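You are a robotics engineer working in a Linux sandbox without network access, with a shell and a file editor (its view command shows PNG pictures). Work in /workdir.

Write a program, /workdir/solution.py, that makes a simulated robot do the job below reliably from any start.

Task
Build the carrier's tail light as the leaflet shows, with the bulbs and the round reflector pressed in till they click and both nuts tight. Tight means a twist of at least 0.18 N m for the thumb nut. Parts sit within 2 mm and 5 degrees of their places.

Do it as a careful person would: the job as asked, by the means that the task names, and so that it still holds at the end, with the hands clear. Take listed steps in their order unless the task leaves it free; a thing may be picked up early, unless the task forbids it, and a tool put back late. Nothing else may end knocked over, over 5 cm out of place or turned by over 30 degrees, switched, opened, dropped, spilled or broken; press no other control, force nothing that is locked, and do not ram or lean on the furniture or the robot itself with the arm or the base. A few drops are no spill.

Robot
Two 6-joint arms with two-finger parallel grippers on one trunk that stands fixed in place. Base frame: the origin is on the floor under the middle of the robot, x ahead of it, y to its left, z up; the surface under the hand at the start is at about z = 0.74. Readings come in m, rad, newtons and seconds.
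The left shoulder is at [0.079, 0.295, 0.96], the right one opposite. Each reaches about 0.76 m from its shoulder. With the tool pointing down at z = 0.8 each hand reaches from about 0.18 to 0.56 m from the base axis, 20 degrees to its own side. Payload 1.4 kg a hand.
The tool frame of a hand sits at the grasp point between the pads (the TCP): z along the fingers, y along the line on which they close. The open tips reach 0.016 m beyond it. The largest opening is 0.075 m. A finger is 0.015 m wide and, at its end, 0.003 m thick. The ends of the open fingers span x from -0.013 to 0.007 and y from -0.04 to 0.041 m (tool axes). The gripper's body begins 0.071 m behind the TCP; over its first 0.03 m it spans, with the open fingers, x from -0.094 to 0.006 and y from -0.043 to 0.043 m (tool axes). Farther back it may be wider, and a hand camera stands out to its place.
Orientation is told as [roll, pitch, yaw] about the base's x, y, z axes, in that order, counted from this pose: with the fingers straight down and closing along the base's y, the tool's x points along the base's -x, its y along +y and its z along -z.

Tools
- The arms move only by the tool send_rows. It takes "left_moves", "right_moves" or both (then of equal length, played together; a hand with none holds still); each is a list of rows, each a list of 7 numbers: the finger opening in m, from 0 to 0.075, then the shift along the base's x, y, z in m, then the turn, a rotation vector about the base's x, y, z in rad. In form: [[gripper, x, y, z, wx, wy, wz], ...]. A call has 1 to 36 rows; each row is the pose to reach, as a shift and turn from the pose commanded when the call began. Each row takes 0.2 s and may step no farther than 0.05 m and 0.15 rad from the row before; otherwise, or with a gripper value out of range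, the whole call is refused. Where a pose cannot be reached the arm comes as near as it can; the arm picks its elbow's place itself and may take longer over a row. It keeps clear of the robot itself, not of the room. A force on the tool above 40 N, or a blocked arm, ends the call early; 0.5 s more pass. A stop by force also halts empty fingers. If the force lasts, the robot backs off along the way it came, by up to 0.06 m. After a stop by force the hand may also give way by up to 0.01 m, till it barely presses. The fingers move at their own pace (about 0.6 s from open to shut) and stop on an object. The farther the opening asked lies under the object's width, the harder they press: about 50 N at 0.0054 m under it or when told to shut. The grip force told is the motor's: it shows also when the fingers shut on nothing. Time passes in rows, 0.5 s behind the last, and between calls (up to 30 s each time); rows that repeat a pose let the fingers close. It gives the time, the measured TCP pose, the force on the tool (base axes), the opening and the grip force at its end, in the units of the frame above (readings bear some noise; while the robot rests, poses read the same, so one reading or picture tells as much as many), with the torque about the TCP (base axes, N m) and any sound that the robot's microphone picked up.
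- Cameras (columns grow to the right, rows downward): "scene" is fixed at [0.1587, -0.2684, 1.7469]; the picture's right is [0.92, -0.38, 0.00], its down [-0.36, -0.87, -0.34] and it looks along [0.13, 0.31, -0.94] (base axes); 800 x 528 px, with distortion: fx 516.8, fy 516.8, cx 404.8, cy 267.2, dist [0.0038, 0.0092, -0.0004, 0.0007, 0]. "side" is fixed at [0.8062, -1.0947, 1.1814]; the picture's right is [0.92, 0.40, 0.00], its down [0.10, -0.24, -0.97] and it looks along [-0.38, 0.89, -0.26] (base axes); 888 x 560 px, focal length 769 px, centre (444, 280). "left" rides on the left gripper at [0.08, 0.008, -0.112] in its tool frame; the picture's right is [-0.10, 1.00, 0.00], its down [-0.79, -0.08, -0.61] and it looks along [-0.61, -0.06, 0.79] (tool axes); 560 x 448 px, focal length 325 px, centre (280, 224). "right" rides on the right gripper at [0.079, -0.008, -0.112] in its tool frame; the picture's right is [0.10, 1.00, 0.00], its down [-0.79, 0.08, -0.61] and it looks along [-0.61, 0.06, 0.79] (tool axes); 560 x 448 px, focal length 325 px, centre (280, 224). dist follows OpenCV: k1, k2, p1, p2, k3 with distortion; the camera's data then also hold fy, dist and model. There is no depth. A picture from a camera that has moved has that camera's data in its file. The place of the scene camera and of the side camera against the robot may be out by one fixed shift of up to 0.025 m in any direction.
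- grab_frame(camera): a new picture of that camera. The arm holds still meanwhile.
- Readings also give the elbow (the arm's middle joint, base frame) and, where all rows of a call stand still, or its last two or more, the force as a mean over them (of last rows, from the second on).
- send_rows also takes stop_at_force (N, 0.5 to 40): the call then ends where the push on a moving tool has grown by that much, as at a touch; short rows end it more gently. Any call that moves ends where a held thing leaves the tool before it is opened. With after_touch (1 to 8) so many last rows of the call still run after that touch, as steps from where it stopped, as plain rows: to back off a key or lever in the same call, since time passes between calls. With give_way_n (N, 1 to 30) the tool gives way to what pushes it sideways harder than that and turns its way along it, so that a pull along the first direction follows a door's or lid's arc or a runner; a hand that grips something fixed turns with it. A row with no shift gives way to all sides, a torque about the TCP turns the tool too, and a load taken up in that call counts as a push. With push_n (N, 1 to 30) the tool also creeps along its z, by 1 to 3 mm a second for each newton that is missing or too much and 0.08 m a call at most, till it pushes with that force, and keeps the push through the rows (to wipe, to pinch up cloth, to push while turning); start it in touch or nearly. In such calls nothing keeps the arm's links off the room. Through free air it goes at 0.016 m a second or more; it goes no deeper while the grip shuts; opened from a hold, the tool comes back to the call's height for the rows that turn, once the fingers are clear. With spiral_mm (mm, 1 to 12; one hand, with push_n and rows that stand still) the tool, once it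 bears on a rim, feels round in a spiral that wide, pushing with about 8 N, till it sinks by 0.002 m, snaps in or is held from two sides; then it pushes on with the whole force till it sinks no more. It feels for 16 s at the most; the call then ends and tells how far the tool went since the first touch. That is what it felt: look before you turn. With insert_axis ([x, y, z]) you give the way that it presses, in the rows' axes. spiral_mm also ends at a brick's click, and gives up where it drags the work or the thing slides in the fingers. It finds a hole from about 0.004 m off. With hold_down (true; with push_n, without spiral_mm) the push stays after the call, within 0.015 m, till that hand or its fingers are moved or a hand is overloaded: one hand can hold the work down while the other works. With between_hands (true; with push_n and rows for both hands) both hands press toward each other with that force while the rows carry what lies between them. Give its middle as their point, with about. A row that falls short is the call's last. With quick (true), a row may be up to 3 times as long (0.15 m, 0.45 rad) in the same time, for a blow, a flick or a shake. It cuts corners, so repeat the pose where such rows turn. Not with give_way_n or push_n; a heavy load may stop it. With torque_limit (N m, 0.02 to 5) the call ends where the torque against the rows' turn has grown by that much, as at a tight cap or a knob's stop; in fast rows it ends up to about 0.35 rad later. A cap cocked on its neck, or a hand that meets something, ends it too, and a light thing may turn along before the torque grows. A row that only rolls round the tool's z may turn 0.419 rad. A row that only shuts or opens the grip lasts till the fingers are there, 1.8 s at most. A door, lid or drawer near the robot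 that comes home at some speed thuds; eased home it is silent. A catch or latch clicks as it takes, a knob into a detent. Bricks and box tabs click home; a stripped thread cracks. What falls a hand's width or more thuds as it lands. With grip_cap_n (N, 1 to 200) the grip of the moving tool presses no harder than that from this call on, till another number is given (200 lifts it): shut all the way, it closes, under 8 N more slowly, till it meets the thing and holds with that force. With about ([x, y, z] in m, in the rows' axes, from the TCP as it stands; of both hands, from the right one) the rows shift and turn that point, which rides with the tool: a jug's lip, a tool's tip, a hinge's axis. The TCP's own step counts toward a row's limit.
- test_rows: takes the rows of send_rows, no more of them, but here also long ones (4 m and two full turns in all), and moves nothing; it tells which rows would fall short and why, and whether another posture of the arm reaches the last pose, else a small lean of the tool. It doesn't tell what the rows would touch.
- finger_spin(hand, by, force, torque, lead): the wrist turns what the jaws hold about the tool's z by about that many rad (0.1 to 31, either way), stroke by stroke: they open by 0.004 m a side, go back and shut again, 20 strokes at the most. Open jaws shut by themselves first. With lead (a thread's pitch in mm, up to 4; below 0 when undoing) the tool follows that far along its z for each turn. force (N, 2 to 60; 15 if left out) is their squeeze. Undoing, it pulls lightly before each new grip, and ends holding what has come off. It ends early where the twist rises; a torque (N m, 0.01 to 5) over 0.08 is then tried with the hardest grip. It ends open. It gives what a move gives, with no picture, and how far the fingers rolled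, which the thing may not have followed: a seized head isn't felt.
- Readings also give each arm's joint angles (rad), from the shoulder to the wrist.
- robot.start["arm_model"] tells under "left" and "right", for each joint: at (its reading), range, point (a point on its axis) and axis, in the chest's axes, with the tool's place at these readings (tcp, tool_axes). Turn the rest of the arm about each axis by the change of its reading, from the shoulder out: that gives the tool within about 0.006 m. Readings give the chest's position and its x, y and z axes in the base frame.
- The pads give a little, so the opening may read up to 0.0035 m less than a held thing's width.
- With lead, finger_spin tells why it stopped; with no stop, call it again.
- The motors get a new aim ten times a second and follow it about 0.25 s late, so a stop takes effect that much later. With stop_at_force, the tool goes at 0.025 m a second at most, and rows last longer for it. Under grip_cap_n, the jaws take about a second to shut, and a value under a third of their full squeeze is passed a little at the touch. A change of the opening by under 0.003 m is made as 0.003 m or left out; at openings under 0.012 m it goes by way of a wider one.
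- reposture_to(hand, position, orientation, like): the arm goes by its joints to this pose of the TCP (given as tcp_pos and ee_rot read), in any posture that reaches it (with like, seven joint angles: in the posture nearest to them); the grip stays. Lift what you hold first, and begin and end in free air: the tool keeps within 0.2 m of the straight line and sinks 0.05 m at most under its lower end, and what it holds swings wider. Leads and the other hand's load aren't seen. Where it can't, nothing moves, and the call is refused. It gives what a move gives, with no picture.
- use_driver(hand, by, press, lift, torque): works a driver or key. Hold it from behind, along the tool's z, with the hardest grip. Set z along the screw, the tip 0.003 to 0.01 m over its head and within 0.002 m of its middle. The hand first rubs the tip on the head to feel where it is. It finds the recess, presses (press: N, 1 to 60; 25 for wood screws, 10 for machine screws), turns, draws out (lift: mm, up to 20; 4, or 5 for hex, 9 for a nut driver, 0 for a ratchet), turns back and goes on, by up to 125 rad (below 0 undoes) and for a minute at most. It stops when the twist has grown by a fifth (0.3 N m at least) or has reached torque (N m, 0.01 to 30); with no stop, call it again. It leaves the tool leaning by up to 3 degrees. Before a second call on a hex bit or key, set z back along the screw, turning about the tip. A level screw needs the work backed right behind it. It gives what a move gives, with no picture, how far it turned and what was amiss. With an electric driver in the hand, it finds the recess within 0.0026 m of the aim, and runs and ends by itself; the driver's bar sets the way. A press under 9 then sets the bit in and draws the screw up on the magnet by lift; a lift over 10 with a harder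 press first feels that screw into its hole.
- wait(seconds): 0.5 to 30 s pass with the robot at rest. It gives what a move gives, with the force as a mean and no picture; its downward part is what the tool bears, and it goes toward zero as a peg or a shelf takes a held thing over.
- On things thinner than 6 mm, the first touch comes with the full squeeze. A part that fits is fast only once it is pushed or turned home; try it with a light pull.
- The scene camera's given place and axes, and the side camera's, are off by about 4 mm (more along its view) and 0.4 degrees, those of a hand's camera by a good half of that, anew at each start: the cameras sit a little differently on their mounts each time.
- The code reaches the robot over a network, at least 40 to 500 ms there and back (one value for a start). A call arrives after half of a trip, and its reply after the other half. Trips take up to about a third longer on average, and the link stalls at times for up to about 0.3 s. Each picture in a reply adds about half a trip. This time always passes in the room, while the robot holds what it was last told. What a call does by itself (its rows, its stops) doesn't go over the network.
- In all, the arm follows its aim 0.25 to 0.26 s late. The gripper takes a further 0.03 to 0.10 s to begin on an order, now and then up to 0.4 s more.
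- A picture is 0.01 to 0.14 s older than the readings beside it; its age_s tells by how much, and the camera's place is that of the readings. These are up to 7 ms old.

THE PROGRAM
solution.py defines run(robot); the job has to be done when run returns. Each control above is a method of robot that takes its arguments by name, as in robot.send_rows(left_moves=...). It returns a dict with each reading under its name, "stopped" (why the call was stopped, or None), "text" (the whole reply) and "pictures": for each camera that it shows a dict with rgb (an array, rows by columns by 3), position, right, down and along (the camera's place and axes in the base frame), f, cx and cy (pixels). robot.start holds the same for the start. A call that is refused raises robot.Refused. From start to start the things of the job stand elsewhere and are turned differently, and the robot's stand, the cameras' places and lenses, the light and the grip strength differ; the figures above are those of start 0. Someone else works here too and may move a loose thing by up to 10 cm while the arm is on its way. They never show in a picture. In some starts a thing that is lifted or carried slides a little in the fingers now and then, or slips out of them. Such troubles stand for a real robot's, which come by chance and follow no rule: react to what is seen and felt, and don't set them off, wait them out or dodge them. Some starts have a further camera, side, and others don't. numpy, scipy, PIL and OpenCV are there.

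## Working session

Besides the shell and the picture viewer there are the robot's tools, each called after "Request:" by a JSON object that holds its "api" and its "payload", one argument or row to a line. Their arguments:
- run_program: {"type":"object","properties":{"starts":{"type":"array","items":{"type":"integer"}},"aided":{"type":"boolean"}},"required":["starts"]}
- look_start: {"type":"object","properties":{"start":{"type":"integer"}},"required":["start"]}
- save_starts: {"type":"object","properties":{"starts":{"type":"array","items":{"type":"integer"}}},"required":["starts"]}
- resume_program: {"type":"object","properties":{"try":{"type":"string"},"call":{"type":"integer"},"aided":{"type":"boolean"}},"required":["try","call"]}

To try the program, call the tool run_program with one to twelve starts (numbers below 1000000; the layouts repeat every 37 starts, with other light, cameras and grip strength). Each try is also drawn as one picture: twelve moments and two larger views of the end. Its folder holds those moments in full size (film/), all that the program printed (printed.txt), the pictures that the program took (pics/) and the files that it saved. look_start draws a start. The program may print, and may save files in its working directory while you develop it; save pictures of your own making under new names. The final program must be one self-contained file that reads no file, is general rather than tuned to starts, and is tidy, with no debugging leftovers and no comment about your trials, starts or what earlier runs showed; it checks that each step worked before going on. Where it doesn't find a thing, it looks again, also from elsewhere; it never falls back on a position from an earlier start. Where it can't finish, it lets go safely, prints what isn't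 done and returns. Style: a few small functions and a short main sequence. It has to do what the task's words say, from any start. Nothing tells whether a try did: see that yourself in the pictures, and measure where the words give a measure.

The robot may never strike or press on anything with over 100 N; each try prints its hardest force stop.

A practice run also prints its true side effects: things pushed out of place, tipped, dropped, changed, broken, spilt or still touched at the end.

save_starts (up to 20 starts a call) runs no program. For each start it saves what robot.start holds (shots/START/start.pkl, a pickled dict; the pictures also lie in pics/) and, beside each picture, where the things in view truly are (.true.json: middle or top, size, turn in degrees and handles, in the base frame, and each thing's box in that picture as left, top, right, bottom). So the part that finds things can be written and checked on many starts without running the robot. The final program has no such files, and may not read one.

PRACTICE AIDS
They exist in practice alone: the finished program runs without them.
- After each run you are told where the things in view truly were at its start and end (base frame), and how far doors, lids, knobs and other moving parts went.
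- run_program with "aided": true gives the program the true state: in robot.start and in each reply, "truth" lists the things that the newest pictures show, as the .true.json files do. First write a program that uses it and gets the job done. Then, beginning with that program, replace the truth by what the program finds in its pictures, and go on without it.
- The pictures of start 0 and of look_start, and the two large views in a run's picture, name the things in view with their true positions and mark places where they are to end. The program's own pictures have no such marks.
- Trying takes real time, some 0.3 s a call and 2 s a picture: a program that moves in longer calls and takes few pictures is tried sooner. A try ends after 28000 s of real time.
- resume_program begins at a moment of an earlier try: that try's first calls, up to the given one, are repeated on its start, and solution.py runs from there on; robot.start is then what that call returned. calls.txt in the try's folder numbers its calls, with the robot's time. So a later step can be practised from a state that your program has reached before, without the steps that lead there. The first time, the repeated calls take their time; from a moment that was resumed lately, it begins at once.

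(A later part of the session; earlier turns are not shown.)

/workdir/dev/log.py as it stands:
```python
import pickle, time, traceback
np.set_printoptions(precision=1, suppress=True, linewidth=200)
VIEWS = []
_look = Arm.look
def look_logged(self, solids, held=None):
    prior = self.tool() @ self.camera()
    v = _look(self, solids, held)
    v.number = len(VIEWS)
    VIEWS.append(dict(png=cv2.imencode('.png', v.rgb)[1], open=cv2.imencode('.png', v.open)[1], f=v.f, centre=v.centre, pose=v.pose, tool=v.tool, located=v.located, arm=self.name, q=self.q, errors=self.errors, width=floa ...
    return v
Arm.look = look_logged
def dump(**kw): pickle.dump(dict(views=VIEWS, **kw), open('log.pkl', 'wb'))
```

```bash
cd /workdir && ls && wc -l src/*.py dev/*.py dv.py
```

```text
__pycache__
ba.py
build.py
dev
dv.py
kin.py
pics
py
runs
shots
snap.sh
solution.py
src
start0
tmp
util.py
  109 src/a_geometry.py
  257 src/b_models.py
  209 src/c_vision.py
  168 src/d_finding.py
  161 src/e_arm.py
  143 src/f_bench.py
   90 src/g_planning.py
   22 dev/close.py
   12 dev/log.py
   11 dev/survey.py
   45 dv.py
 1227 total
```

```bash
cd /workdir && cat src/a_geometry.py src/b_models.py
```

```text
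import itertools
from dataclasses import dataclass, field, replace
from functools import cached_property, lru_cache

import cv2
import numpy as np
from scipy import ndimage
from scipy.spatial.transform import Rotation

MM, DEG = 1e-3, np.pi / 180
X, Y, Z = np.eye(3)


# ------------------------------------------------------------------ poses

def norm(v):
    return np.linalg.norm(v, axis=-1)


def unit(v):
    return v / np.maximum(norm(v), 1e-12)[..., None]


def dot(a, b):
    return (a * b).sum(-1)


def angle(a, b):
    return np.arccos(np.clip(dot(a, b), -1, 1))


def shift(v):
    v = np.asarray(v, float)
    pose = np.tile(np.eye(4), v.shape[:-1] + (1, 1))
    pose[..., :3, 3] = v
    return pose


def turn(axis, by=1.0):
    v = np.multiply.outer(by, axis)
    pose = shift(0 * v)
    pose[..., :3, :3] = Rotation.from_rotvec(v).as_matrix()
    return pose


def frame(origin, axis, toward=X + 0.01 * Y):
    """The pose at origin with its z along axis and its x on the side of toward."""
    y = unit(np.cross(axis, toward + 1e-9 * Y))
    pose = shift(origin)
    pose[:3, :3] = np.c_[np.cross(y, axis), y, axis]
    return pose


def carry(pose, points):
    return points @ np.swapaxes(pose[..., :3, :3], -1, -2) + pose[..., None, :3, 3]


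def nudge(pose, step):
    """The pose shifted by step[:3] and turned about its own origin by step[3:]."""
    return shift(pose[:3, 3] + step[:3]) @ turn(step[3:]) @ shift(-pose[:3, 3]) @ pose


def between(a, b):
    """The step that nudges pose a to pose b."""
    return np.r_[b[:3, 3] - a[:3, 3], Rotation.from_matrix(b[:3, :3] @ a[:3, :3].T).as_rotvec()]


inverse = np.linalg.inv
DOWN = turn(Y, np.pi)


# ------------------------------------------------------------------ arm kinematics
# Joints: heading, upper arm's elevation, elbow bend, wrist bend, side swing, roll.

SIDES = {'left': 1, 'right': -1}
SHOULDER = np.array([0.06, 0.3, 0.96])
STEP, UPPER, FORE, DROP = 0.02, 0.264, 0.2522, 0.074
WRIST = np.array([-0.0439, 0, -0.1662])
JOINT_AXES = np.array([Z, -Y, Y, -Y, X, Z])
JOINT_MIN = np.array([-2.0, -0.45, 0.12, -0.17, -1.5, -2.05])
JOINT_MAX = np.array([2.0, 2.6, 2.75, 2.8, 1.5, 2.05])


def links(q, side):
    """The poses of the six links and, last, of the tool."""
    offsets = [SHOULDER * [1, side, 1], STEP * X, UPPER * X, FORE * X, -DROP * Z, 0 * Z]
    local = shift(offsets) @ turn(JOINT_AXES * q[:, None])
    return np.array(list(itertools.accumulate([*local, DOWN @ shift(-WRIST)], np.matmul)))


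def joints(tool, side):
    """The joint angles for tool poses; the elbow's bend is zero for those out of reach."""
    x, y, z = (tool[..., :3, k] for k in range(3))
    wrist = tool[..., :3, 3] + tool[..., :3, :3] @ WRIST - SHOULDER * [1, side, 1]
    heading = np.arctan2(wrist[..., 1], wrist[..., 0])
    c, s = np.cos(heading), np.sin(heading)
    lean = np.arctan2(c * z[..., 0] + s * z[..., 1], -z[..., 2])
    swing = np.arcsin(np.clip(c * z[..., 1] - s * z[..., 0], -1, 1))
    ahead = np.stack([np.cos(lean) * c, np.cos(lean) * s, np.sin(lean)], -1)
    roll = np.arctan2(-dot(y, ahead), -dot(x, ahead))
    out = norm(wrist[..., :2]) - STEP - DROP * np.sin(lean)
    up = wrist[..., 2] + DROP * np.cos(lean)
    bend = np.arccos(np.clip((out ** 2 + up ** 2 - UPPER ** 2 - FORE ** 2) / (2 * UPPER * FORE), -1, 1))
    rise = np.arctan2(up, out) + np.arctan2(FORE * np.sin(bend), UPPER + FORE * np.cos(bend))
    return np.stack([heading, rise, bend, lean - rise + bend, swing, roll], -1)


def joint_room(q):
    return np.minimum(q - JOINT_MIN, JOINT_MAX - q).min(-1)
from a_geometry import *


# ------------------------------------------------------------------ what the things look like
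# All places are in the board's frame: the origin lies on the floor under the middle of the
# housing, x points across the housing toward the leaflet, y along it to the left.

TABLE, BOARD, HOUSING = 0.740, 0.749, 0.7626
BOARD_X, BOARD_Y = (-0.1923, 0.1361), 0.3292
SOCKETS = 0.056 * np.arange(2, -3, -1)
STUDS = (0.168, -0.168)
SOCKET_TOP, STUD_TOP, TAB_TOP, TAB_X = 0.7804, 0.787, 0.7635, -0.057
RACKS = ((0.027, 3), (-0.028, 2))
RACK_Y, RACK_PITCH, RACK_TOP = -0.268, 0.042, 0.759


def line_edge(a, b, outward, rounding, face):
    """Edge points, one a row: place, direction, the side face's normal, the rounding radius and,
    where the side face differs in shade from the top, its height."""
    a, b = np.array(a), np.array(b)
    count = max(2, int(norm(b - a) / (5 * MM)))
    points = a + np.outer(np.arange(count) + 0.5, b - a) / count - rounding * (outward + Z)
    return np.c_[points, np.tile([*unit(b - a), *outward, rounding, face], (count, 1))]


def ring_edge(x, y, z, radius, face=0.0):
    """The top edge of a boss or, with a radius below zero, of a hole."""
    count = int(8 + abs(radius) / MM)
    around = (np.arange(count) + 0.5) * 2 * np.pi / count
    out = np.c_[np.cos(around), np.sin(around), 0 * around]
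    return np.c_[[x, y, z] + radius * out, np.cross(Z, out), out, 0 * around, 0 * around + face]


def box_edges(x0, x1, y0, y1, z, face=0.0, rounding=0.0, corner=2 * MM):
    sides = [((x, y0 + corner, z), (x, y1 - corner, z), normal) for x, normal in ((x0, -X), (x1, X))]
    sides += [((x0 + corner, y, z), (x1 - corner, y, z), normal) for y, normal in ((y0, -Y), (y1, Y))]
    return np.vstack([line_edge(*side, rounding, face) for side in sides])


def block(x0, x1, y0, y1, top):
    """An upright solid as a row: middle, half sizes, turn, rounding radius, top, slope of the top."""
    return [(x0 + x1) / 2, (y0 + y1) / 2, (x1 - x0) / 2, (y1 - y0) / 2, 0, 0, top, 0]


def post(x, y, radius, top):
    return [x, y, 0, 0, 0, radius, top, 0]


def fixture():
    """The edges and the solids of the board with the housing in its cleats."""
    boxes = [(*BOARD_X, -BOARD_Y, BOARD_Y, BOARD)]
    boxes += [(x - 0.0142, x + 0.0142, RACK_Y - half, RACK_Y + half, RACK_TOP)
              for x, holes in RACKS for half in [holes * RACK_PITCH / 2 - 0.0037]]
    for side in (1, -1):
        boxes += [(*sorted([0.034 * s, 0.0425 * s]), *sorted([0.0841 * side, 0.1575 * side]), 0.7536)
                  for s in (1, -1)]
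        boxes += [(-0.0193, 0.0193, *sorted([0.187 * side, 0.1957 * side]), 0.7536)]
    housing, tab = (-0.033, 0.033, -0.186, 0.186, HOUSING), (-0.079, -0.028, -0.025, 0.025, 0.755)
    posts = [(0, y, SOCKET_TOP, 0.011) for y in SOCKETS] + [(0, y, STUD_TOP, 0.002) for y in STUDS]
    posts += [(TAB_X, 0, TAB_TOP, 0.0107), (-0.093, -0.27, 0.758, 0.01)]
    posts += [(0.0901 - 0.072 * (k // 2), 0.302 - 0.068 * (k % 2), 0.7505, 0.0104) for k in range(5)]
    holes = [(0, y, SOCKET_TOP, -0.0077) for y in SOCKETS] + [(TAB_X, 0, TAB_TOP, -0.0045)]
    holes += [(x, RACK_Y + RACK_PITCH * (k - (n - 1) / 2), RACK_TOP, -0.0077) for x, n in RACKS for k in range(n)]
    edges = [box_edges(*box, face=box[4] - BOARD or BOARD - TABLE) for box in boxes]
    edges += [box_edges(-0.1907, -0.1773, -0.055, 0.055, BOARD, face=1)]
    edges += [box_edges(*housing, 0, 3 * MM, 6 * MM), box_edges(*tab, 0, 2 * MM, 4 * MM)]
    edges += [ring_edge(x, y, z, r, face=z - BOARD + 4 * MM) for x, y, z, r in posts + holes]
    solids = [block(*box) for box in boxes + [housing, tab]] + [post(x, y, r, z) for x, y, z, r in posts]
    return np.vstack(edges), np.array(solids)


FIXTURE_EDGES, FIXTURE_SOLIDS = fixture()
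# The table, and the space that the tray of cloths and the folded shirt take beside the board.
FURNITURE = [block(-2, 2, -2, 2, TABLE), block(0.028, 0.32, 0.367, 0.8, 0.782), block(0.06, 0.3, 0.41, 0.8, 0.88),
             block(0.025, 0.38, -0.8, -0.367, 0.772)]


def silhouette(edges, eye):
    """Those edge points that show as one clear line, with their directions."""
    sight = unit(eye - edges[:, :3])
    facing = dot(sight, edges[:, 6:9])
    clear = (facing < 0) | (facing * edges[:, 10] > 0.008 * norm(eye - edges[:, :3]))
    edges, sight = edges[clear], sight[clear]
    out = unit(np.cross(edges[:, 3:6], sight))
    out *= np.sign(dot(out, edges[:, 6:9] + Z))[:, None]
    return edges[:, :3] + out * edges[:, 9:10], edges[:, 3:6]


def distance(points, solids):
    """From each point to each solid; below zero inside."""
    x, y, half_x, half_y, yaw, radius, top, slope = solids.T.astype(np.float32)
    points = points[..., None, :].astype(np.float32)
    dx, dy, c, s = points[..., 0] - x, points[..., 1] - y, np.cos(yaw), np.sin(yaw)
    u, v = abs(c * dx + s * dy) - half_x, abs(c * dy - s * dx) - half_y
    beside = np.sqrt(np.maximum(u, 0) ** 2 + np.maximum(v, 0) ** 2) + np.minimum(np.maximum(u, v), 0) - radius
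    above = (points[..., 2] - top - slope * (c * dx + s * dy)) / np.sqrt(1 + slope ** 2)
    return np.where((beside > 0) & (above > 0), np.sqrt(beside ** 2 + above ** 2), np.maximum(beside, above))


def hidden(points, eye, solids):
    """Whether a solid stands between the eye and each point."""
    sight = unit(eye - points)
    steps = np.array([2, 4, 7, 11, 16, 23, 31, 40, 52, 66]) * MM
    return (distance(points[:, None] + steps[:, None] * sight[:, None], solids) < -0.3 * MM).any((1, 2))


def ground(points):
    on_board = (BOARD_X[0] < points[..., 0]) & (points[..., 0] < BOARD_X[1]) & (abs(points[..., 1]) < BOARD_Y)
    return np.where(on_board, BOARD, TABLE)


class Shape:
    """A turned part. Its section runs from the foot round the outside to the top, as
    (radius, height) in mm, with a third number where the corner shows as a line."""

    def __init__(self, *section):
        self.section = np.array([corner[:2] for corner in section]) * MM
        self.marked = [len(corner) > 2 for corner in section]
        self.radius, self.height = self.section.max(0)
        self.inside = np.zeros((400, 400), np.uint8)
        cv2.fillPoly(self.inside, [np.round(self.section * 4000).astype(np.int32) + [0, 1]], 1)

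    @lru_cache(maxsize=None)
    def outline(self, degrees):
        """The points and directions of its lines, seen from the x side, so far off its axis."""
        eye = self.height / 2 * Z + 0.2 * (np.sin(degrees * DEG) * X + np.cos(degrees * DEG) * Z)
        runs = np.roll(self.section, -1, 0) - self.section
        normals = unit(runs[:, ::-1] * [1, -1])
        points, directions, sources = [], [], []
        for k, (r, z) in enumerate(self.section):
            ring = ring_edge(0, 0, z, r)
            before, after = (dot(eye - ring[:, :3], n[0] * ring[:, 6:9] + n[1] * Z) > 0 for n in normals[[k - 1, k]])
            convex = normals[k - 1] @ runs[k] < 0
            shows = (r > 0) & ((convex & (before != after)) | (self.marked[k] & before & after))
            points += [*ring[shows, :3]]
            directions += [*ring[shows, 3:6]]
            cosine = (r - normals[k, 1] * (eye[2] - z) / max(normals[k, 0], 1e-9)) / max(eye[0], 1e-9)
            if normals[k, 0] > 0 and abs(cosine) < 1:
                count = int(norm(runs[k]) / (3 * MM) + 0.5)
                for side, i in itertools.product((1, -1), range(count)):
                    plane = np.array([[cosine, side * np.sqrt(1 - cosine ** 2), 0], Z])
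                    points.append((self.section[k] + runs[k] * (i + 0.5) / count) @ plane)
                    directions.append(unit(runs[k]) @ plane)
            sources += [k] * (len(points) - len(sources))
        points, directions = np.array(points), np.array(directions)
        rays = points[:, None] + np.arange(1, 60, 0.7)[:, None] * MM * unit(eye - points)[:, None]
        cells = np.clip(np.stack([rays[..., 2] * 4000 + 1.5, norm(rays[..., :2]) * 4000 + 1.5]), 0, 399).astype(int)
        seen = self.inside[cells[0], cells[1]].sum(1) < 3
        points, directions, sources = points[seen], directions[seen], np.array(sources)[seen]
        sight = unit(points - eye)
        normals = unit(np.cross(directions, sight))
        gaps = 0.2 * (sight[:, None] - sight)
        alike = (norm(gaps) < 3 * MM) & (abs(dot(gaps, normals)) < 1.2 * MM) & (abs(normals @ normals.T) > 0.9)
        single = ~(alike & (sources[:, None] < sources)).any(1)
        return points[single], directions[single]


SHAPES = {
    'cup': Shape((11.6, 0, 1), (14.3, 0, 1), (14.3, 7, 1), (18.1, 15, 1), (18.1, 22, 1), (16, 22, 1), (16, 15), (11.8, 7)),
    'bulb': Shape((0, 0), (6.3, 0), (7.2, 1), (7.2, 15, 1), (9.3, 16), (9.3, 29), (7.6, 33), (4, 35.2), (0, 36)),
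    'lens': Shape((21, 0, 1), (26.4, 0), (26.4, 2.7, 1), (23.6, 2.7), (22.5, 46.5, 1), (0, 48), (0, 45), (21, 45)),
    'nut': Shape((3.3, 0, 1), (7, 0, 1), (7, 8, 1), (12.2, 8, 1), (12.2, 19, 1), (3, 19, 1)),
    'reflector': Shape((0, 0), (4, 0), (4, 8), (20, 8), (20, 17, 1), (17.5, 17, 1), (0, 18)),
}


class Bezel:
    """The flat frame; its own x runs across it and its origin is in the middle of its underside."""
    width, length, height, radius = 0.058, 0.3666, 0.009, 0.185
    edges = np.vstack([box_edges(-width / 2, width / 2, -length / 2, length / 2, height, height, corner=12 * MM)]
                      + [ring_edge(0, y, 0.009, -0.0242, 0.009) for y in SOCKETS]
                      + [ring_edge(0, y, 0.009, -0.0033, 0.009) for y in STUDS])


class Leaflet:
    """The leaning sheet; its origin is in the middle of its foot."""
    width, length, height, radius = 0.15, 0.42, 0.258, 0.25
    edges = box_edges(0, 0.298, -0.21, 0.21, 0, face=1)
    edges[:, :9] = (edges[:, :9].reshape(-1, 3) @ turn(Y, -60 * DEG)[:3, :3].T).reshape(-1, 9)


SHAPES.update(bezel=Bezel(), leaflet=Leaflet())


@dataclass(eq=False)
class Part:
    kind: str
    pose: np.ndarray
    colour: str = ''
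    seated: bool = False

    @property
    def shape(self):
        return SHAPES[self.kind]

    @property
    def axis(self):
        return self.pose[:3, 2]

    @property
    def middle(self):
        return self.pose[:3, 3] + self.axis * self.shape.height / 2

    def at(self, pose):
        return replace(self, pose=pose)

    def lines(self, eye):
        if self.kind in ('bezel', 'leaflet'):
            pose = self.pose
            points, directions = silhouette(self.shape.edges, carry(inverse(pose), eye)[0])
        else:
            pose = frame(self.pose[:3, 3], self.axis, eye - self.middle)
            points, directions = self.shape.outline(2 * round(angle(unit(eye - self.middle), self.axis) / DEG / 2))
        return carry(pose, points), directions @ pose[:3, :3].T

    def balls(self):
        """Points on its skin, as balls of no size."""
        if self.kind == 'bezel':
            points = self.shape.edges[::6, :3] * [1, 1, 0]
        else:
            rims = self.shape.section[cv2.convexHull(self.shape.section.astype(np.float32), returnPoints=False)[:, 0]]
            points = np.vstack([ring_edge(0, 0, z, r)[::3, :3] for r, z in rims if r])
        return np.c_[carry(self.pose, points), np.zeros(len(points))]

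    def solid(self):
        shape, (x, y, z) = self.shape, self.middle
        yaw = np.arctan2(*self.pose[1::-1, 0])
        if self.kind == 'bezel':
            return [x, y, shape.width / 2, shape.length / 2, yaw, 0, z + shape.height / 2, 0]
        if self.kind == 'leaflet':
            x, y, _ = carry(self.pose, shape.width / 2 * X)[0]
            return [x, y, shape.width / 2, shape.length / 2, yaw, 0, z, shape.height / shape.width]
        flat = norm(self.axis[:2])
        top = self.pose[2, 3] + (shape.section @ [flat, self.axis[2]]).max()
        length = max(flat * shape.height / 2 - 0.4 * flat * shape.radius, 0)
        return [x, y, length, 0, np.arctan2(*self.axis[1::-1]), shape.radius, top, 0]


# The finger by its height along the tool: z, x of its back edge, thickness (mm).
FINGER = np.array([(16, -6, 3), (11, -11, 3.7), (5, -17, 5), (-3, -24, 7), (-12, -32, 9.5), (-25, -43, 13),
                   (-40, -56, 18), (-56, -88, 24), (-71, -94, 27)]) * MM


def finger_points(opening, side):
    return np.array([(x, side * (opening / 2 + y), z) for z, back, thick in FINGER
                     for x in np.linspace(back, 7 * MM, 3) for y in (0, thick)])


BODY_POINTS = np.array(list(itertools.product(np.linspace(-94, 6, 4), np.linspace(-43, 43, 4), (-71, -101)))) * MM


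def hand_balls(opening):
    """The hand as balls (x, y, z, radius) in the tool's frame."""
    skin = np.vstack([finger_points(opening, 1), finger_points(opening, -1), BODY_POINTS])
    camera = [(87, 0, -123, 27)] + [(x, 0, -125, 12) for x in (15, 35, 55)]
    wrist = [(-44, 0, -125, 34), (-44, 0, -170, 45), (-80, 0, -175, 40), (-44, 0, -215, 45)]
    return np.vstack([np.c_[skin, np.zeros(len(skin))], np.array(camera + wrist) * MM])
```

View /workdir/start0/pics/000_scene.png

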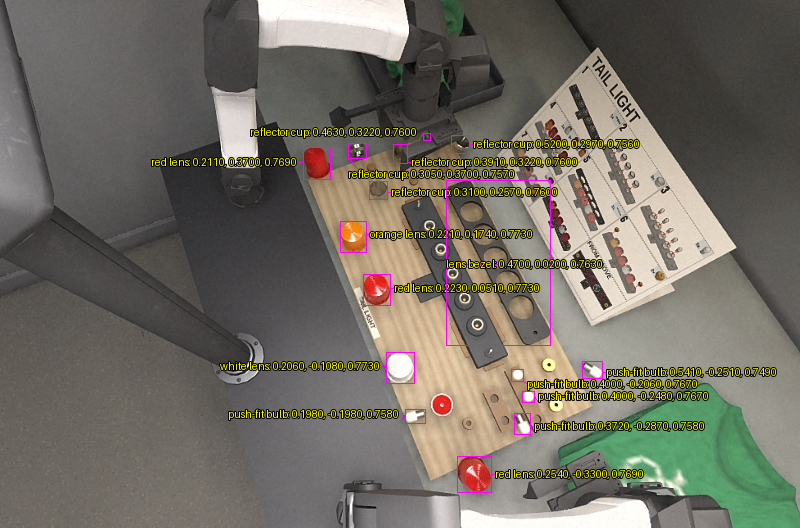

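```bash
cd /workdir && cat src/c_vision.py src/d_finding.py
```

```text
from b_models import *


# ------------------------------------------------------------------ fitting models to pictures

class View:
    """A picture, the pose of its camera, and the pixels that nothing of the robot covers."""

    def __init__(self, picture, pose):
        self.rgb, self.f, self.pose = picture['rgb'], picture['f'], pose
        self.centre = np.array([picture['cx'], picture['cy']]) - 0.5
        if 'dist' in picture:
            lens = np.array([[self.f, 0, self.centre[0]], [0, picture.get('fy', self.f), self.centre[1]], Z])
            plain = lens.copy()
            plain[1, 1] = self.f
            self.rgb = cv2.undistort(self.rgb, lens, np.array(picture['dist'], float), None, plain)
        self.smooth = cv2.GaussianBlur(self.rgb, (0, 0), 0.8)
        self.open = np.zeros(self.rgb.shape[:2], np.uint8)
        self.open[4:-4, 4:-4] = 1

    @property
    def eye(self):
        return self.pose[:3, 3]

    @cached_property
    def edges(self):
        return edge_maps(self, 0.3)

    @cached_property
    def broad_edges(self):
        return cv2.dilate(self.edges.astype(np.int16), np.ones((3, 3))).astype(np.int8)

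    def pixels(self, points):
        seen = (points - self.eye) @ self.pose[:3, :3]
        return self.f * seen[..., :2] / np.maximum(seen[..., 2:], MM) + self.centre

    def sample(self, image, pixels):
        x, y = np.moveaxis(np.clip(pixels + 0.5, 0, np.array(image.shape[1::-1]) - 1).astype(int), -1, 0)
        return image[y, x]

    def sees(self, points):
        return self.sample(self.open, self.pixels(points)) > 0

    def blot(self, mask, points, margin):
        """Clears from the mask what lies within the points' hull, or within margin pixels of it."""
        if len(points):
            hull = cv2.convexHull(np.clip(self.pixels(points), -3000, 3000).round().astype(np.int32))
            cv2.fillConvexPoly(mask, hull, 0)
            cv2.polylines(mask, [hull], True, 0, 2 * margin + 1)

    def project(self, points, directions):
        """The pixels of points on lines, and the unit normals of those lines in the picture."""
        pixels = self.pixels(points)
        return pixels, unit(self.pixels(points + 0.1 * MM * directions) - pixels)[:, ::-1] * [1, -1]

    def match(self, points, directions, reach):
        """For each point on a line: how many pixels off the nearest strong edge lies, how far to
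        trust that, and how that distance changes as the point shifts."""
        if not len(points):
            return np.zeros(0), np.zeros(0), np.zeros((0, 3))
        pixels, normals = self.project(points, directions)
        steps = np.arange(-reach - 1.5, reach + 1.6, 0.5)
        colours = 0
        for aside in (-1.2, 0, 1.2):
            at = (pixels + aside * normals[:, ::-1] * [1, -1])[:, None] + steps[:, None] * normals[:, None]
            colours += cv2.remap(self.smooth, at.astype(np.float32), None, cv2.INTER_CUBIC) / 3
        steps, contrast = steps[2:-2], norm(colours[:, 4:] - colours[:, :-4])
        left, middle, right = contrast[:, :-2], contrast[:, 1:-1], contrast[:, 2:]
        peaks = (middle >= left) * (middle > right) * np.sqrt(middle) * np.exp(-(steps[1:-1] / reach) ** 2)
        best = np.arange(len(points)), peaks.argmax(1)
        a, b, c = left[best], middle[best], right[best]
        offsets = steps[1:-1][best[1]] + np.clip(0.25 * (a - c) / np.minimum(a - 2 * b + c, -1e-6), -0.5, 0.5)
        seen = (points - self.eye) @ self.pose[:3, :3]
        slopes = self.f / seen[:, 2:] * np.c_[normals, -dot(normals, seen[:, :2]) / seen[:, 2]]
        return offsets, np.clip((b - 6) / 30, 0, 1) * (peaks[best] > 0), slopes @ self.pose[:3, :3].T


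def adjust(prior, doubt, measure, reaches, start=None):
    """The pose that agrees best with a prior of this covariance and with the edges. measure(pose,
    reach) gives their offsets, weights and derivatives. Gives the pose, its covariance, and how much
    of the edges' length was found in place."""
    pose, firmness = prior if start is None else start, inverse(doubt)
    for reach in reaches:
        offsets, trust, slopes = measure(pose, reach)
        step = np.zeros(6)
        for _ in range(4):
            weighted = slopes.T * trust / (1 + ((offsets - slopes @ step) / (0.35 * reach)) ** 2) / 0.5
            spread = inverse(weighted @ slopes + firmness)
            step = spread @ (weighted @ offsets + firmness @ between(pose, prior))
        pose = nudge(pose, step)
    return pose, spread, np.sqrt(trust) * (abs(offsets - slopes @ step) < 1)


def fixture_lines(view, solids):
    points, directions = silhouette(FIXTURE_EDGES, view.eye)
    seen = view.sees(points)
    seen[seen] = ~hidden(points[seen], view.eye, solids)
    return points[seen], directions[seen]


def edge_maps(view, blur):
    """For each of eight directions, how much more edge there is along it than across it (up to 100).
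    All clear edges count alike, and each only along its ridge."""
    image = view.smooth.astype(np.float32)
    gx, gy = cv2.Sobel(image, -1, 1, 0) / 8, cv2.Sobel(image, -1, 0, 1) / 8
    xx, xy, yy = (cv2.transform(a * b, np.ones((1, 3))) for a, b in ((gx, gx), (gx, gy), (gy, gy)))
    faint = 4 + (cv2.blur(image.mean(2), (15, 15)) / 32) ** 2
    scale = view.open / (np.maximum(xx + yy, 2 * cv2.GaussianBlur(xx + yy, (0, 0), 2)) + faint)
    maps = [cv2.GaussianBlur(((xx - yy) * np.cos(a) + 2 * xy * np.sin(a)) * scale, (0, 0), blur)
            for a in np.arange(8) * np.pi / 4]
    return (np.dstack(maps) * 100).astype(np.int8)


def direction_index(normals):
    return np.round(np.arctan2(normals[:, 1], normals[:, 0]) * 8 / np.pi).astype(int) % 8


def rough_cameras(view, doubt, span=48):
    """A few poses of the camera, drawn by its covariance and then panned, that put the board's edges
    near those in the picture."""
    maps = np.pad(edge_maps(view, 2.5), ((span, span), (span, span), (0, 0))).transpose(2, 0, 1).copy()
    given, options = view.pose, []
    points, directions = (rows[::2] for rows in silhouette(FIXTURE_EDGES, view.eye))
    for step in np.random.default_rng(0).multivariate_normal(np.zeros(6), 1.5 * doubt, 200):
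        view.pose = nudge(given, step)
        seen = view.sees(points)
        pixels, normals = view.project(points[seen], directions[seen])
        score = np.zeros((span + 1, span + 1), np.int32)
        for (x, y), k in zip(pixels.round().astype(int), direction_index(normals)):
            score += maps[k, y:y + 2 * span + 1:2, x:x + 2 * span + 1:2]
        y, x = np.array(np.unravel_index(score.argmax(), score.shape)) * 2 - span
        options.append((score.max(), view.pose @ turn(np.array([y, -x, 0]) / view.f / 1.1)))
    view.pose = given
    return [pose for _, pose in sorted(options, key=lambda option: -option[0])[:5]]


def locate_camera(view, doubt, solids):
    """Corrects the view's pose by the board's edges. Gives the covariance, or None if they don't fit."""
    prior = view.pose
    rough = np.trace(doubt[3:, 3:]) + np.trace(doubt[:3, :3]) / 0.25 ** 2 > 0.035 ** 2

    def measure(pose, reach):
        view.pose = pose
        points, directions = fixture_lines(view, solids)
        offsets, trust, slopes = view.match(points, directions, reach)
        return offsets, trust, -np.c_[slopes, np.cross(points - view.eye, slopes)]

    if rough:
        fits = [adjust(prior, doubt, measure, (9, 7, 5, 4, 3, 2, 2), start) for start in rough_cameras(view, doubt)]
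    else:
        fits = [adjust(prior, doubt, measure, (6, 4, 3, 2))]
    pose, spread, view.found = max(fits, key=lambda fit: fit[2].sum())
    good = view.found.sum() > (100 if rough else 25) and view.found.mean() > (0.66 if rough else 0.6)
    view.pose = pose if good else prior
    return spread if good else None


def fit_part(part, views, doubt, solids=None, reaches=(5, 3, 2, 2)):
    """The part moved to fit the views."""
    lift = shift(part.shape.height / 2 * Z)

    def measure(centre, reach):
        trial, rows = part.at(centre @ inverse(lift)), []
        for view in views:
            points, directions = trial.lines(view.eye)
            if solids is not None:
                seen = view.sees(points) & ~hidden(points, view.eye, solids)
                points, directions = points[seen], directions[seen]
            offsets, trust, slopes = view.match(points, directions, reach)
            trust *= min(1, 20 / (len(points) + 1))
            rows.append((offsets, trust, np.c_[slopes, np.cross(points - trial.middle, slopes)]))
        return map(np.concatenate, zip(*rows))

    return part.at(adjust(part.pose @ lift, doubt, measure, reaches)[0] @ inverse(lift))


def doubt_of(mm, degrees):
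    return np.diag(np.r_[np.ones(3) * mm * MM, np.ones(3) * degrees * DEG] ** 2)


def camera_pose(picture):
    pose = shift(picture['position'])
    pose[:3, :3] = Rotation.from_matrix(np.c_[picture['right'], picture['down'], picture['along']]).as_matrix()
    return pose


def grid(xs, ys, z):
    return np.array(list(itertools.product(xs, ys, [z])))


def find_board(picture):
    """The robot's base in the board's frame, from a picture of the fixed camera."""
    view = View(picture, camera_pose(picture))
    red, _, blue = np.moveaxis(view.smooth.astype(np.float32), -1, 0)
    warmth = (red - blue) / (red + blue + 20)
    wood = np.clip((warmth - np.median(warmth)) * 10, 0, 1)
    maps = edge_maps(view, 2.0) / np.float32(100)
    edges = FIXTURE_EDGES[(FIXTURE_EDGES[:, 9] > 0) | (FIXTURE_EDGES[:, 2] == BOARD)][::5]
    inside = grid((-0.17, -0.11, -0.05, 0.053), np.linspace(-0.31, 0.31, 10), BOARD)
    outside = np.vstack([grid((-0.02, 0.02, -0.21, 0.155), np.linspace(-0.17, 0.17, 7), BOARD),
                         grid(np.linspace(-0.17, 0.12, 6), (-0.345, 0.345), BOARD)])
    places, options = grid(np.arange(0.25, 0.7, 0.005), np.arange(-0.25, 0.25, 0.005), 0), []
    for spin in turn(Z, np.arange(-15, 16, 3) * DEG):
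        ways = direction_index(view.project(carry(spin, edges[:, :3]) + 0.45 * X, carry(spin, edges[:, 3:6]))[1])
        cues = [(maps[..., k], point, 1) for k, point in zip(ways, edges[:, :3])]
        cues += [(wood, point, 1) for point in inside] + [(wood, point, -1) for point in outside]
        score = sum(sign * view.sample(image, view.pixels(places + carry(spin, point))) for image, point, sign in cues)
        options.append((score.max(), shift(places[score.argmax()]) @ spin))
    return inverse(max(options, key=lambda option: option[0])[1])
from c_vision import *


# ------------------------------------------------------------------ finding the loose parts

# The tilts (degrees) at which each kind of part can rest, on the flat or across the board's edge.
RESTS = {'cup': (0, 24, 72, 180), 'bulb': (0, 90), 'lens': (0, 14, 93, 180), 'nut': (0, 60, 90, 180),
         'reflector': (0, 25, 180)}
# Kind and colour in the order of the search: their number, and the circles (height, radius) that they show.
KIT = {('lens', 'red'): (3, [(48, 22.5)]), ('lens', 'orange'): (1, [(48, 22.5)]), ('lens', 'white'): (1, [(48, 22.5)]),
       ('reflector', 'red'): (1, [(17, 19)]), ('nut', 'brass'): (2, [(17, 12)]),
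       ('bulb', 'white'): (5, [(10, 9.7), (27, 9.7)]), ('cup', 'chrome'): (5, [(22, 17), (14, 14)])}


def ramp(value, low, high):
    return np.clip((value - low) / (high - low), 0, 1)


@lru_cache(maxsize=40)
def colour_cue(view, colour, radius):
    """For each pixel, how much it looks like part of a thing of this colour and size, from 0 to 1."""
    red, green, blue = np.moveaxis(view.smooth.astype(np.float32) + 5, -1, 0)
    redness, yellowness = 1 - green / red, 1 - blue / green
    if colour == 'red':
        return ramp(redness, 0.55, 0.65)
    if colour == 'orange':
        return ramp(yellowness, 0.5, 0.65) * ramp(redness, 0.2, 0.3) * ramp(redness, 0.7, 0.6)
    if colour == 'brass':
        return ramp(yellowness - redness, 0.12, 0.25) * ramp(redness, 0.45, 0.35) * ramp(redness, -0.12, -0.04)
    if colour == 'white':
        width = np.ones(int(3 * radius * view.f / max(view.eye[2] - BOARD, 0.12)), np.uint8)
        around = cv2.morphologyEx(np.where(view.open, blue, 260), cv2.MORPH_OPEN, np.outer(width, width))
        return ramp(blue / around, 1.07, 1.27) * ramp(yellowness, 0.22, 0.15)
    return ramp(redness, 0.55, 0.45)


def resting(kind, place, tilt, heading):
    """The part with its middle over the place and its lowest point as high as the place."""
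    shape, axis = SHAPES[kind], np.sin(tilt) * turn(Z, heading)[:3, 0] + np.cos(tilt) * Z
    origin = place - axis * shape.height / 2
    origin[2] = place[2] + (shape.section @ [np.sin(tilt), -np.cos(tilt)]).max()
    return Part(kind, frame(origin, axis))


def rests(kind, place):
    """The ways in which a part may lie at the place, on each of the levels there."""
    levels = set(ground(place + ring_edge(0, 0, 0, 12 * MM)[:, :3]))
    for level, tilt in itertools.product(levels, np.array(RESTS[kind]) * DEG):
        count = 1 + int(20 * np.sin(tilt) + 0.5)
        yield from (resting(kind, np.r_[place[:2], level], tilt, 2 * np.pi * k / count) for k in range(count))


def rest_doubt(part):
    """How far a part that was guessed so may be off: hardly in tilt if it stands square."""
    tilt = 1 if abs(part.axis[2]) > 0.995 else 5
    return doubt_of(np.array([3, 3, 0.5 + 0.4 * tilt]), np.array([tilt, tilt, 10]))


def worth(view, points):
    """How good the view is for each of these points; zero where it doesn't show them."""
    sight = view.eye - points
    return view.sees(points) * unit(sight)[..., 2] ** 2 / (norm(sight) + 0.1) ** 2


def best_views(views, place, solids, count=4):
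    around = place + 15 * MM * np.array([0 * X, X, -X, Y, -Y])
    worths = [(worth(view, around) * ~hidden(around, view.eye, solids)).mean() for view in views]
    return [views[k] for k in np.argsort(worths)[::-1][:count] if worths[k] > 0.25 * max(worths)]


def likeness(part, views, offsets=np.zeros((1, 3)), solids=None, every=1):
    """How well the part's lines lie along the views' edges if it is shifted by each offset: the mean
    (up to 1), and the sum of what each point has over chance."""
    total, count = 0, 3
    for view in views:
        points, directions = (rows[::every] for rows in part.lines(view.eye))
        shown = slice(None) if solids is None else ~hidden(points, view.eye, solids)
        pixels, normals = view.project(points[shown], directions[shown])
        moved = pixels[:, None] + view.pixels(part.middle + offsets) - view.pixels(part.middle)
        x, y = np.moveaxis(np.clip(moved + 0.5, 0, np.array(view.open.shape[::-1]) - 1).astype(int), -1, 0)
        total += (view.broad_edges if every > 1 else view.edges)[y, x, direction_index(normals)[:, None]].sum(0) / 100
        count += 0.8 * view.open[y, x].sum(0, dtype=int) + 0.2 * len(pixels)
    return total / count, total - 0.2 * count


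def best_shifts(parts, views, offsets):
    """Each part shifted to where it fits the views best; the best first."""
    scores = np.array([likeness(part, views, offsets, every=2)[1] for part in parts])
    return [parts[k].at(shift(offsets[scores[k].argmax()]) @ parts[k].pose) for k in np.argsort(-scores.max(1))]


def colour_share(part, views):
    """How much of the part's coloured end has that colour in the views."""
    size = part.shape
    core = carry(part.pose, np.vstack([ring_edge(0, 0, z * size.height, size.radius / 2)[:, :3] for z in (0.6, 0.85)]))
    shares = [view.sample(colour_cue(view, part.colour, size.radius), view.pixels(core))[view.sees(core)] for view in views]
    return np.r_[0, *shares].mean()


def belief(part, views, solids=None):
    """How sure it is that the part lies so, up to 1, and the weight of that evidence."""
    return np.ravel(likeness(part, views, solids=solids)) * ramp(colour_share(part, views), -0.1, 0.4)


def identify(kind, colour, place, views, solids, span=12 * MM):
    """The belief in, and the pose of, the part of this kind that fits best near the place."""
    views, steps = best_views(views, place, solids), np.arange(-span, span + MM, 2 * MM)
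    if not views:
        return 0, None
    solids = solids[distance(place, solids) < 0.09]
    guesses = best_shifts([replace(part, colour=colour) for part in rests(kind, place)], views, grid(steps, steps, 0))
    parts = [fit_part(guess, views, rest_doubt(guess), solids, (4, 3, 2, 2)) for guess in guesses[:6]]
    best = max(parts, key=lambda part: belief(part, views, solids)[1])
    return belief(best, views, solids)[0], best


def promise(kind, colour, places, views, known):
    """For each place, how much the views show a round thing there, of this size and colour and not yet known."""
    around = np.arange(16) * np.pi / 8
    rays, ways = np.c_[np.cos(around), np.sin(around)], np.arange(16) % 8
    circles = np.array(KIT[kind, colour][1]) * MM
    rims, cores, weights = np.zeros((3, len(circles), len(places))) + np.array([0, 0, 0.5])[:, None, None]
    for view in views:
        new = view.open.copy()
        for part in known:
            view.blot(new, part.lines(view.eye)[0], 2)
        cue = cv2.blur(colour_cue(view, colour, SHAPES[kind].radius) * new, (7, 7))
        edges = cv2.GaussianBlur(view.broad_edges.astype(np.float32) * new[..., None], (0, 0), 1.0) / 100
        for k, (height, radius) in enumerate(circles):
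            seen = view.sample(new, view.pixels(places + height * Z)) > 0
            points = places[seen] + height * Z
            pixels, weight = view.pixels(points)[:, None], worth(view, points)
            spokes = rays * (radius * view.f / norm(view.eye - points))[:, None, None]
            x, y = np.moveaxis(np.clip(pixels + spokes + 0.5, 0, np.array(new.shape[::-1]) - 1).astype(int), -1, 0)
            rims[k, seen] += weight * edges[y, x, ways].mean(1)
            cores[k, seen] += weight * view.sample(cue, pixels + spokes[:, ::4] / 2).mean(1)
            weights[k, seen] += weight
    return (np.maximum(rims, 0) * cores / weights ** 2).max(0)


def search(kind, colour, places, views, known, tries):
    """The parts of one kind and colour that may lie at the places, with the belief in each; the surest first."""
    solids = np.array([*FIXTURE_SOLIDS, *(part.solid() for part in known)])
    hope, options, found = promise(kind, colour, places, views, known), [], []
    while len(options) < tries and hope.max() > 0.02:
        place = places[hope.argmax()]
        hope[norm(places - place) < 0.6 * SHAPES[kind].radius + 0.012] = 0
        options.append(identify(kind, colour, place + 0.015 * Z, views, solids))
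    for score, part in sorted(options, key=lambda option: -option[0]):
        others = np.array([other.solid() for other in known + [part for _, part in found]])
        if score > 0.15 and distance(part.middle, others).min() > 4 * MM:
            found.append((score, part))
    return found


def find_flat(kind, views, xs, ys, z, turns):
    """The leaflet or the bezel, standing at one of these places and turns, fitted to the views."""
    options = []
    for spin in turn(Z, turns * DEG):
        places, score = grid(xs, ys, z), 0
        for view in views:
            points, directions = (rows[::4] for rows in Part(kind, shift(places.mean(0)) @ spin).lines(view.eye))
            ways = direction_index(view.project(points, directions)[1])
            score += sum(view.sample(view.broad_edges[..., k], view.pixels(places + point - places.mean(0))).astype(int)
                         for k, point in zip(ways, points))
        options.append((score.max(), shift(places[score.argmax()]) @ spin))
    guess = Part(kind, max(options, key=lambda option: option[0])[1])
    return fit_part(guess, views, doubt_of(np.array([5, 5, 1]), np.array([0.3, 0.3, 2])), FIXTURE_SOLIDS)
```

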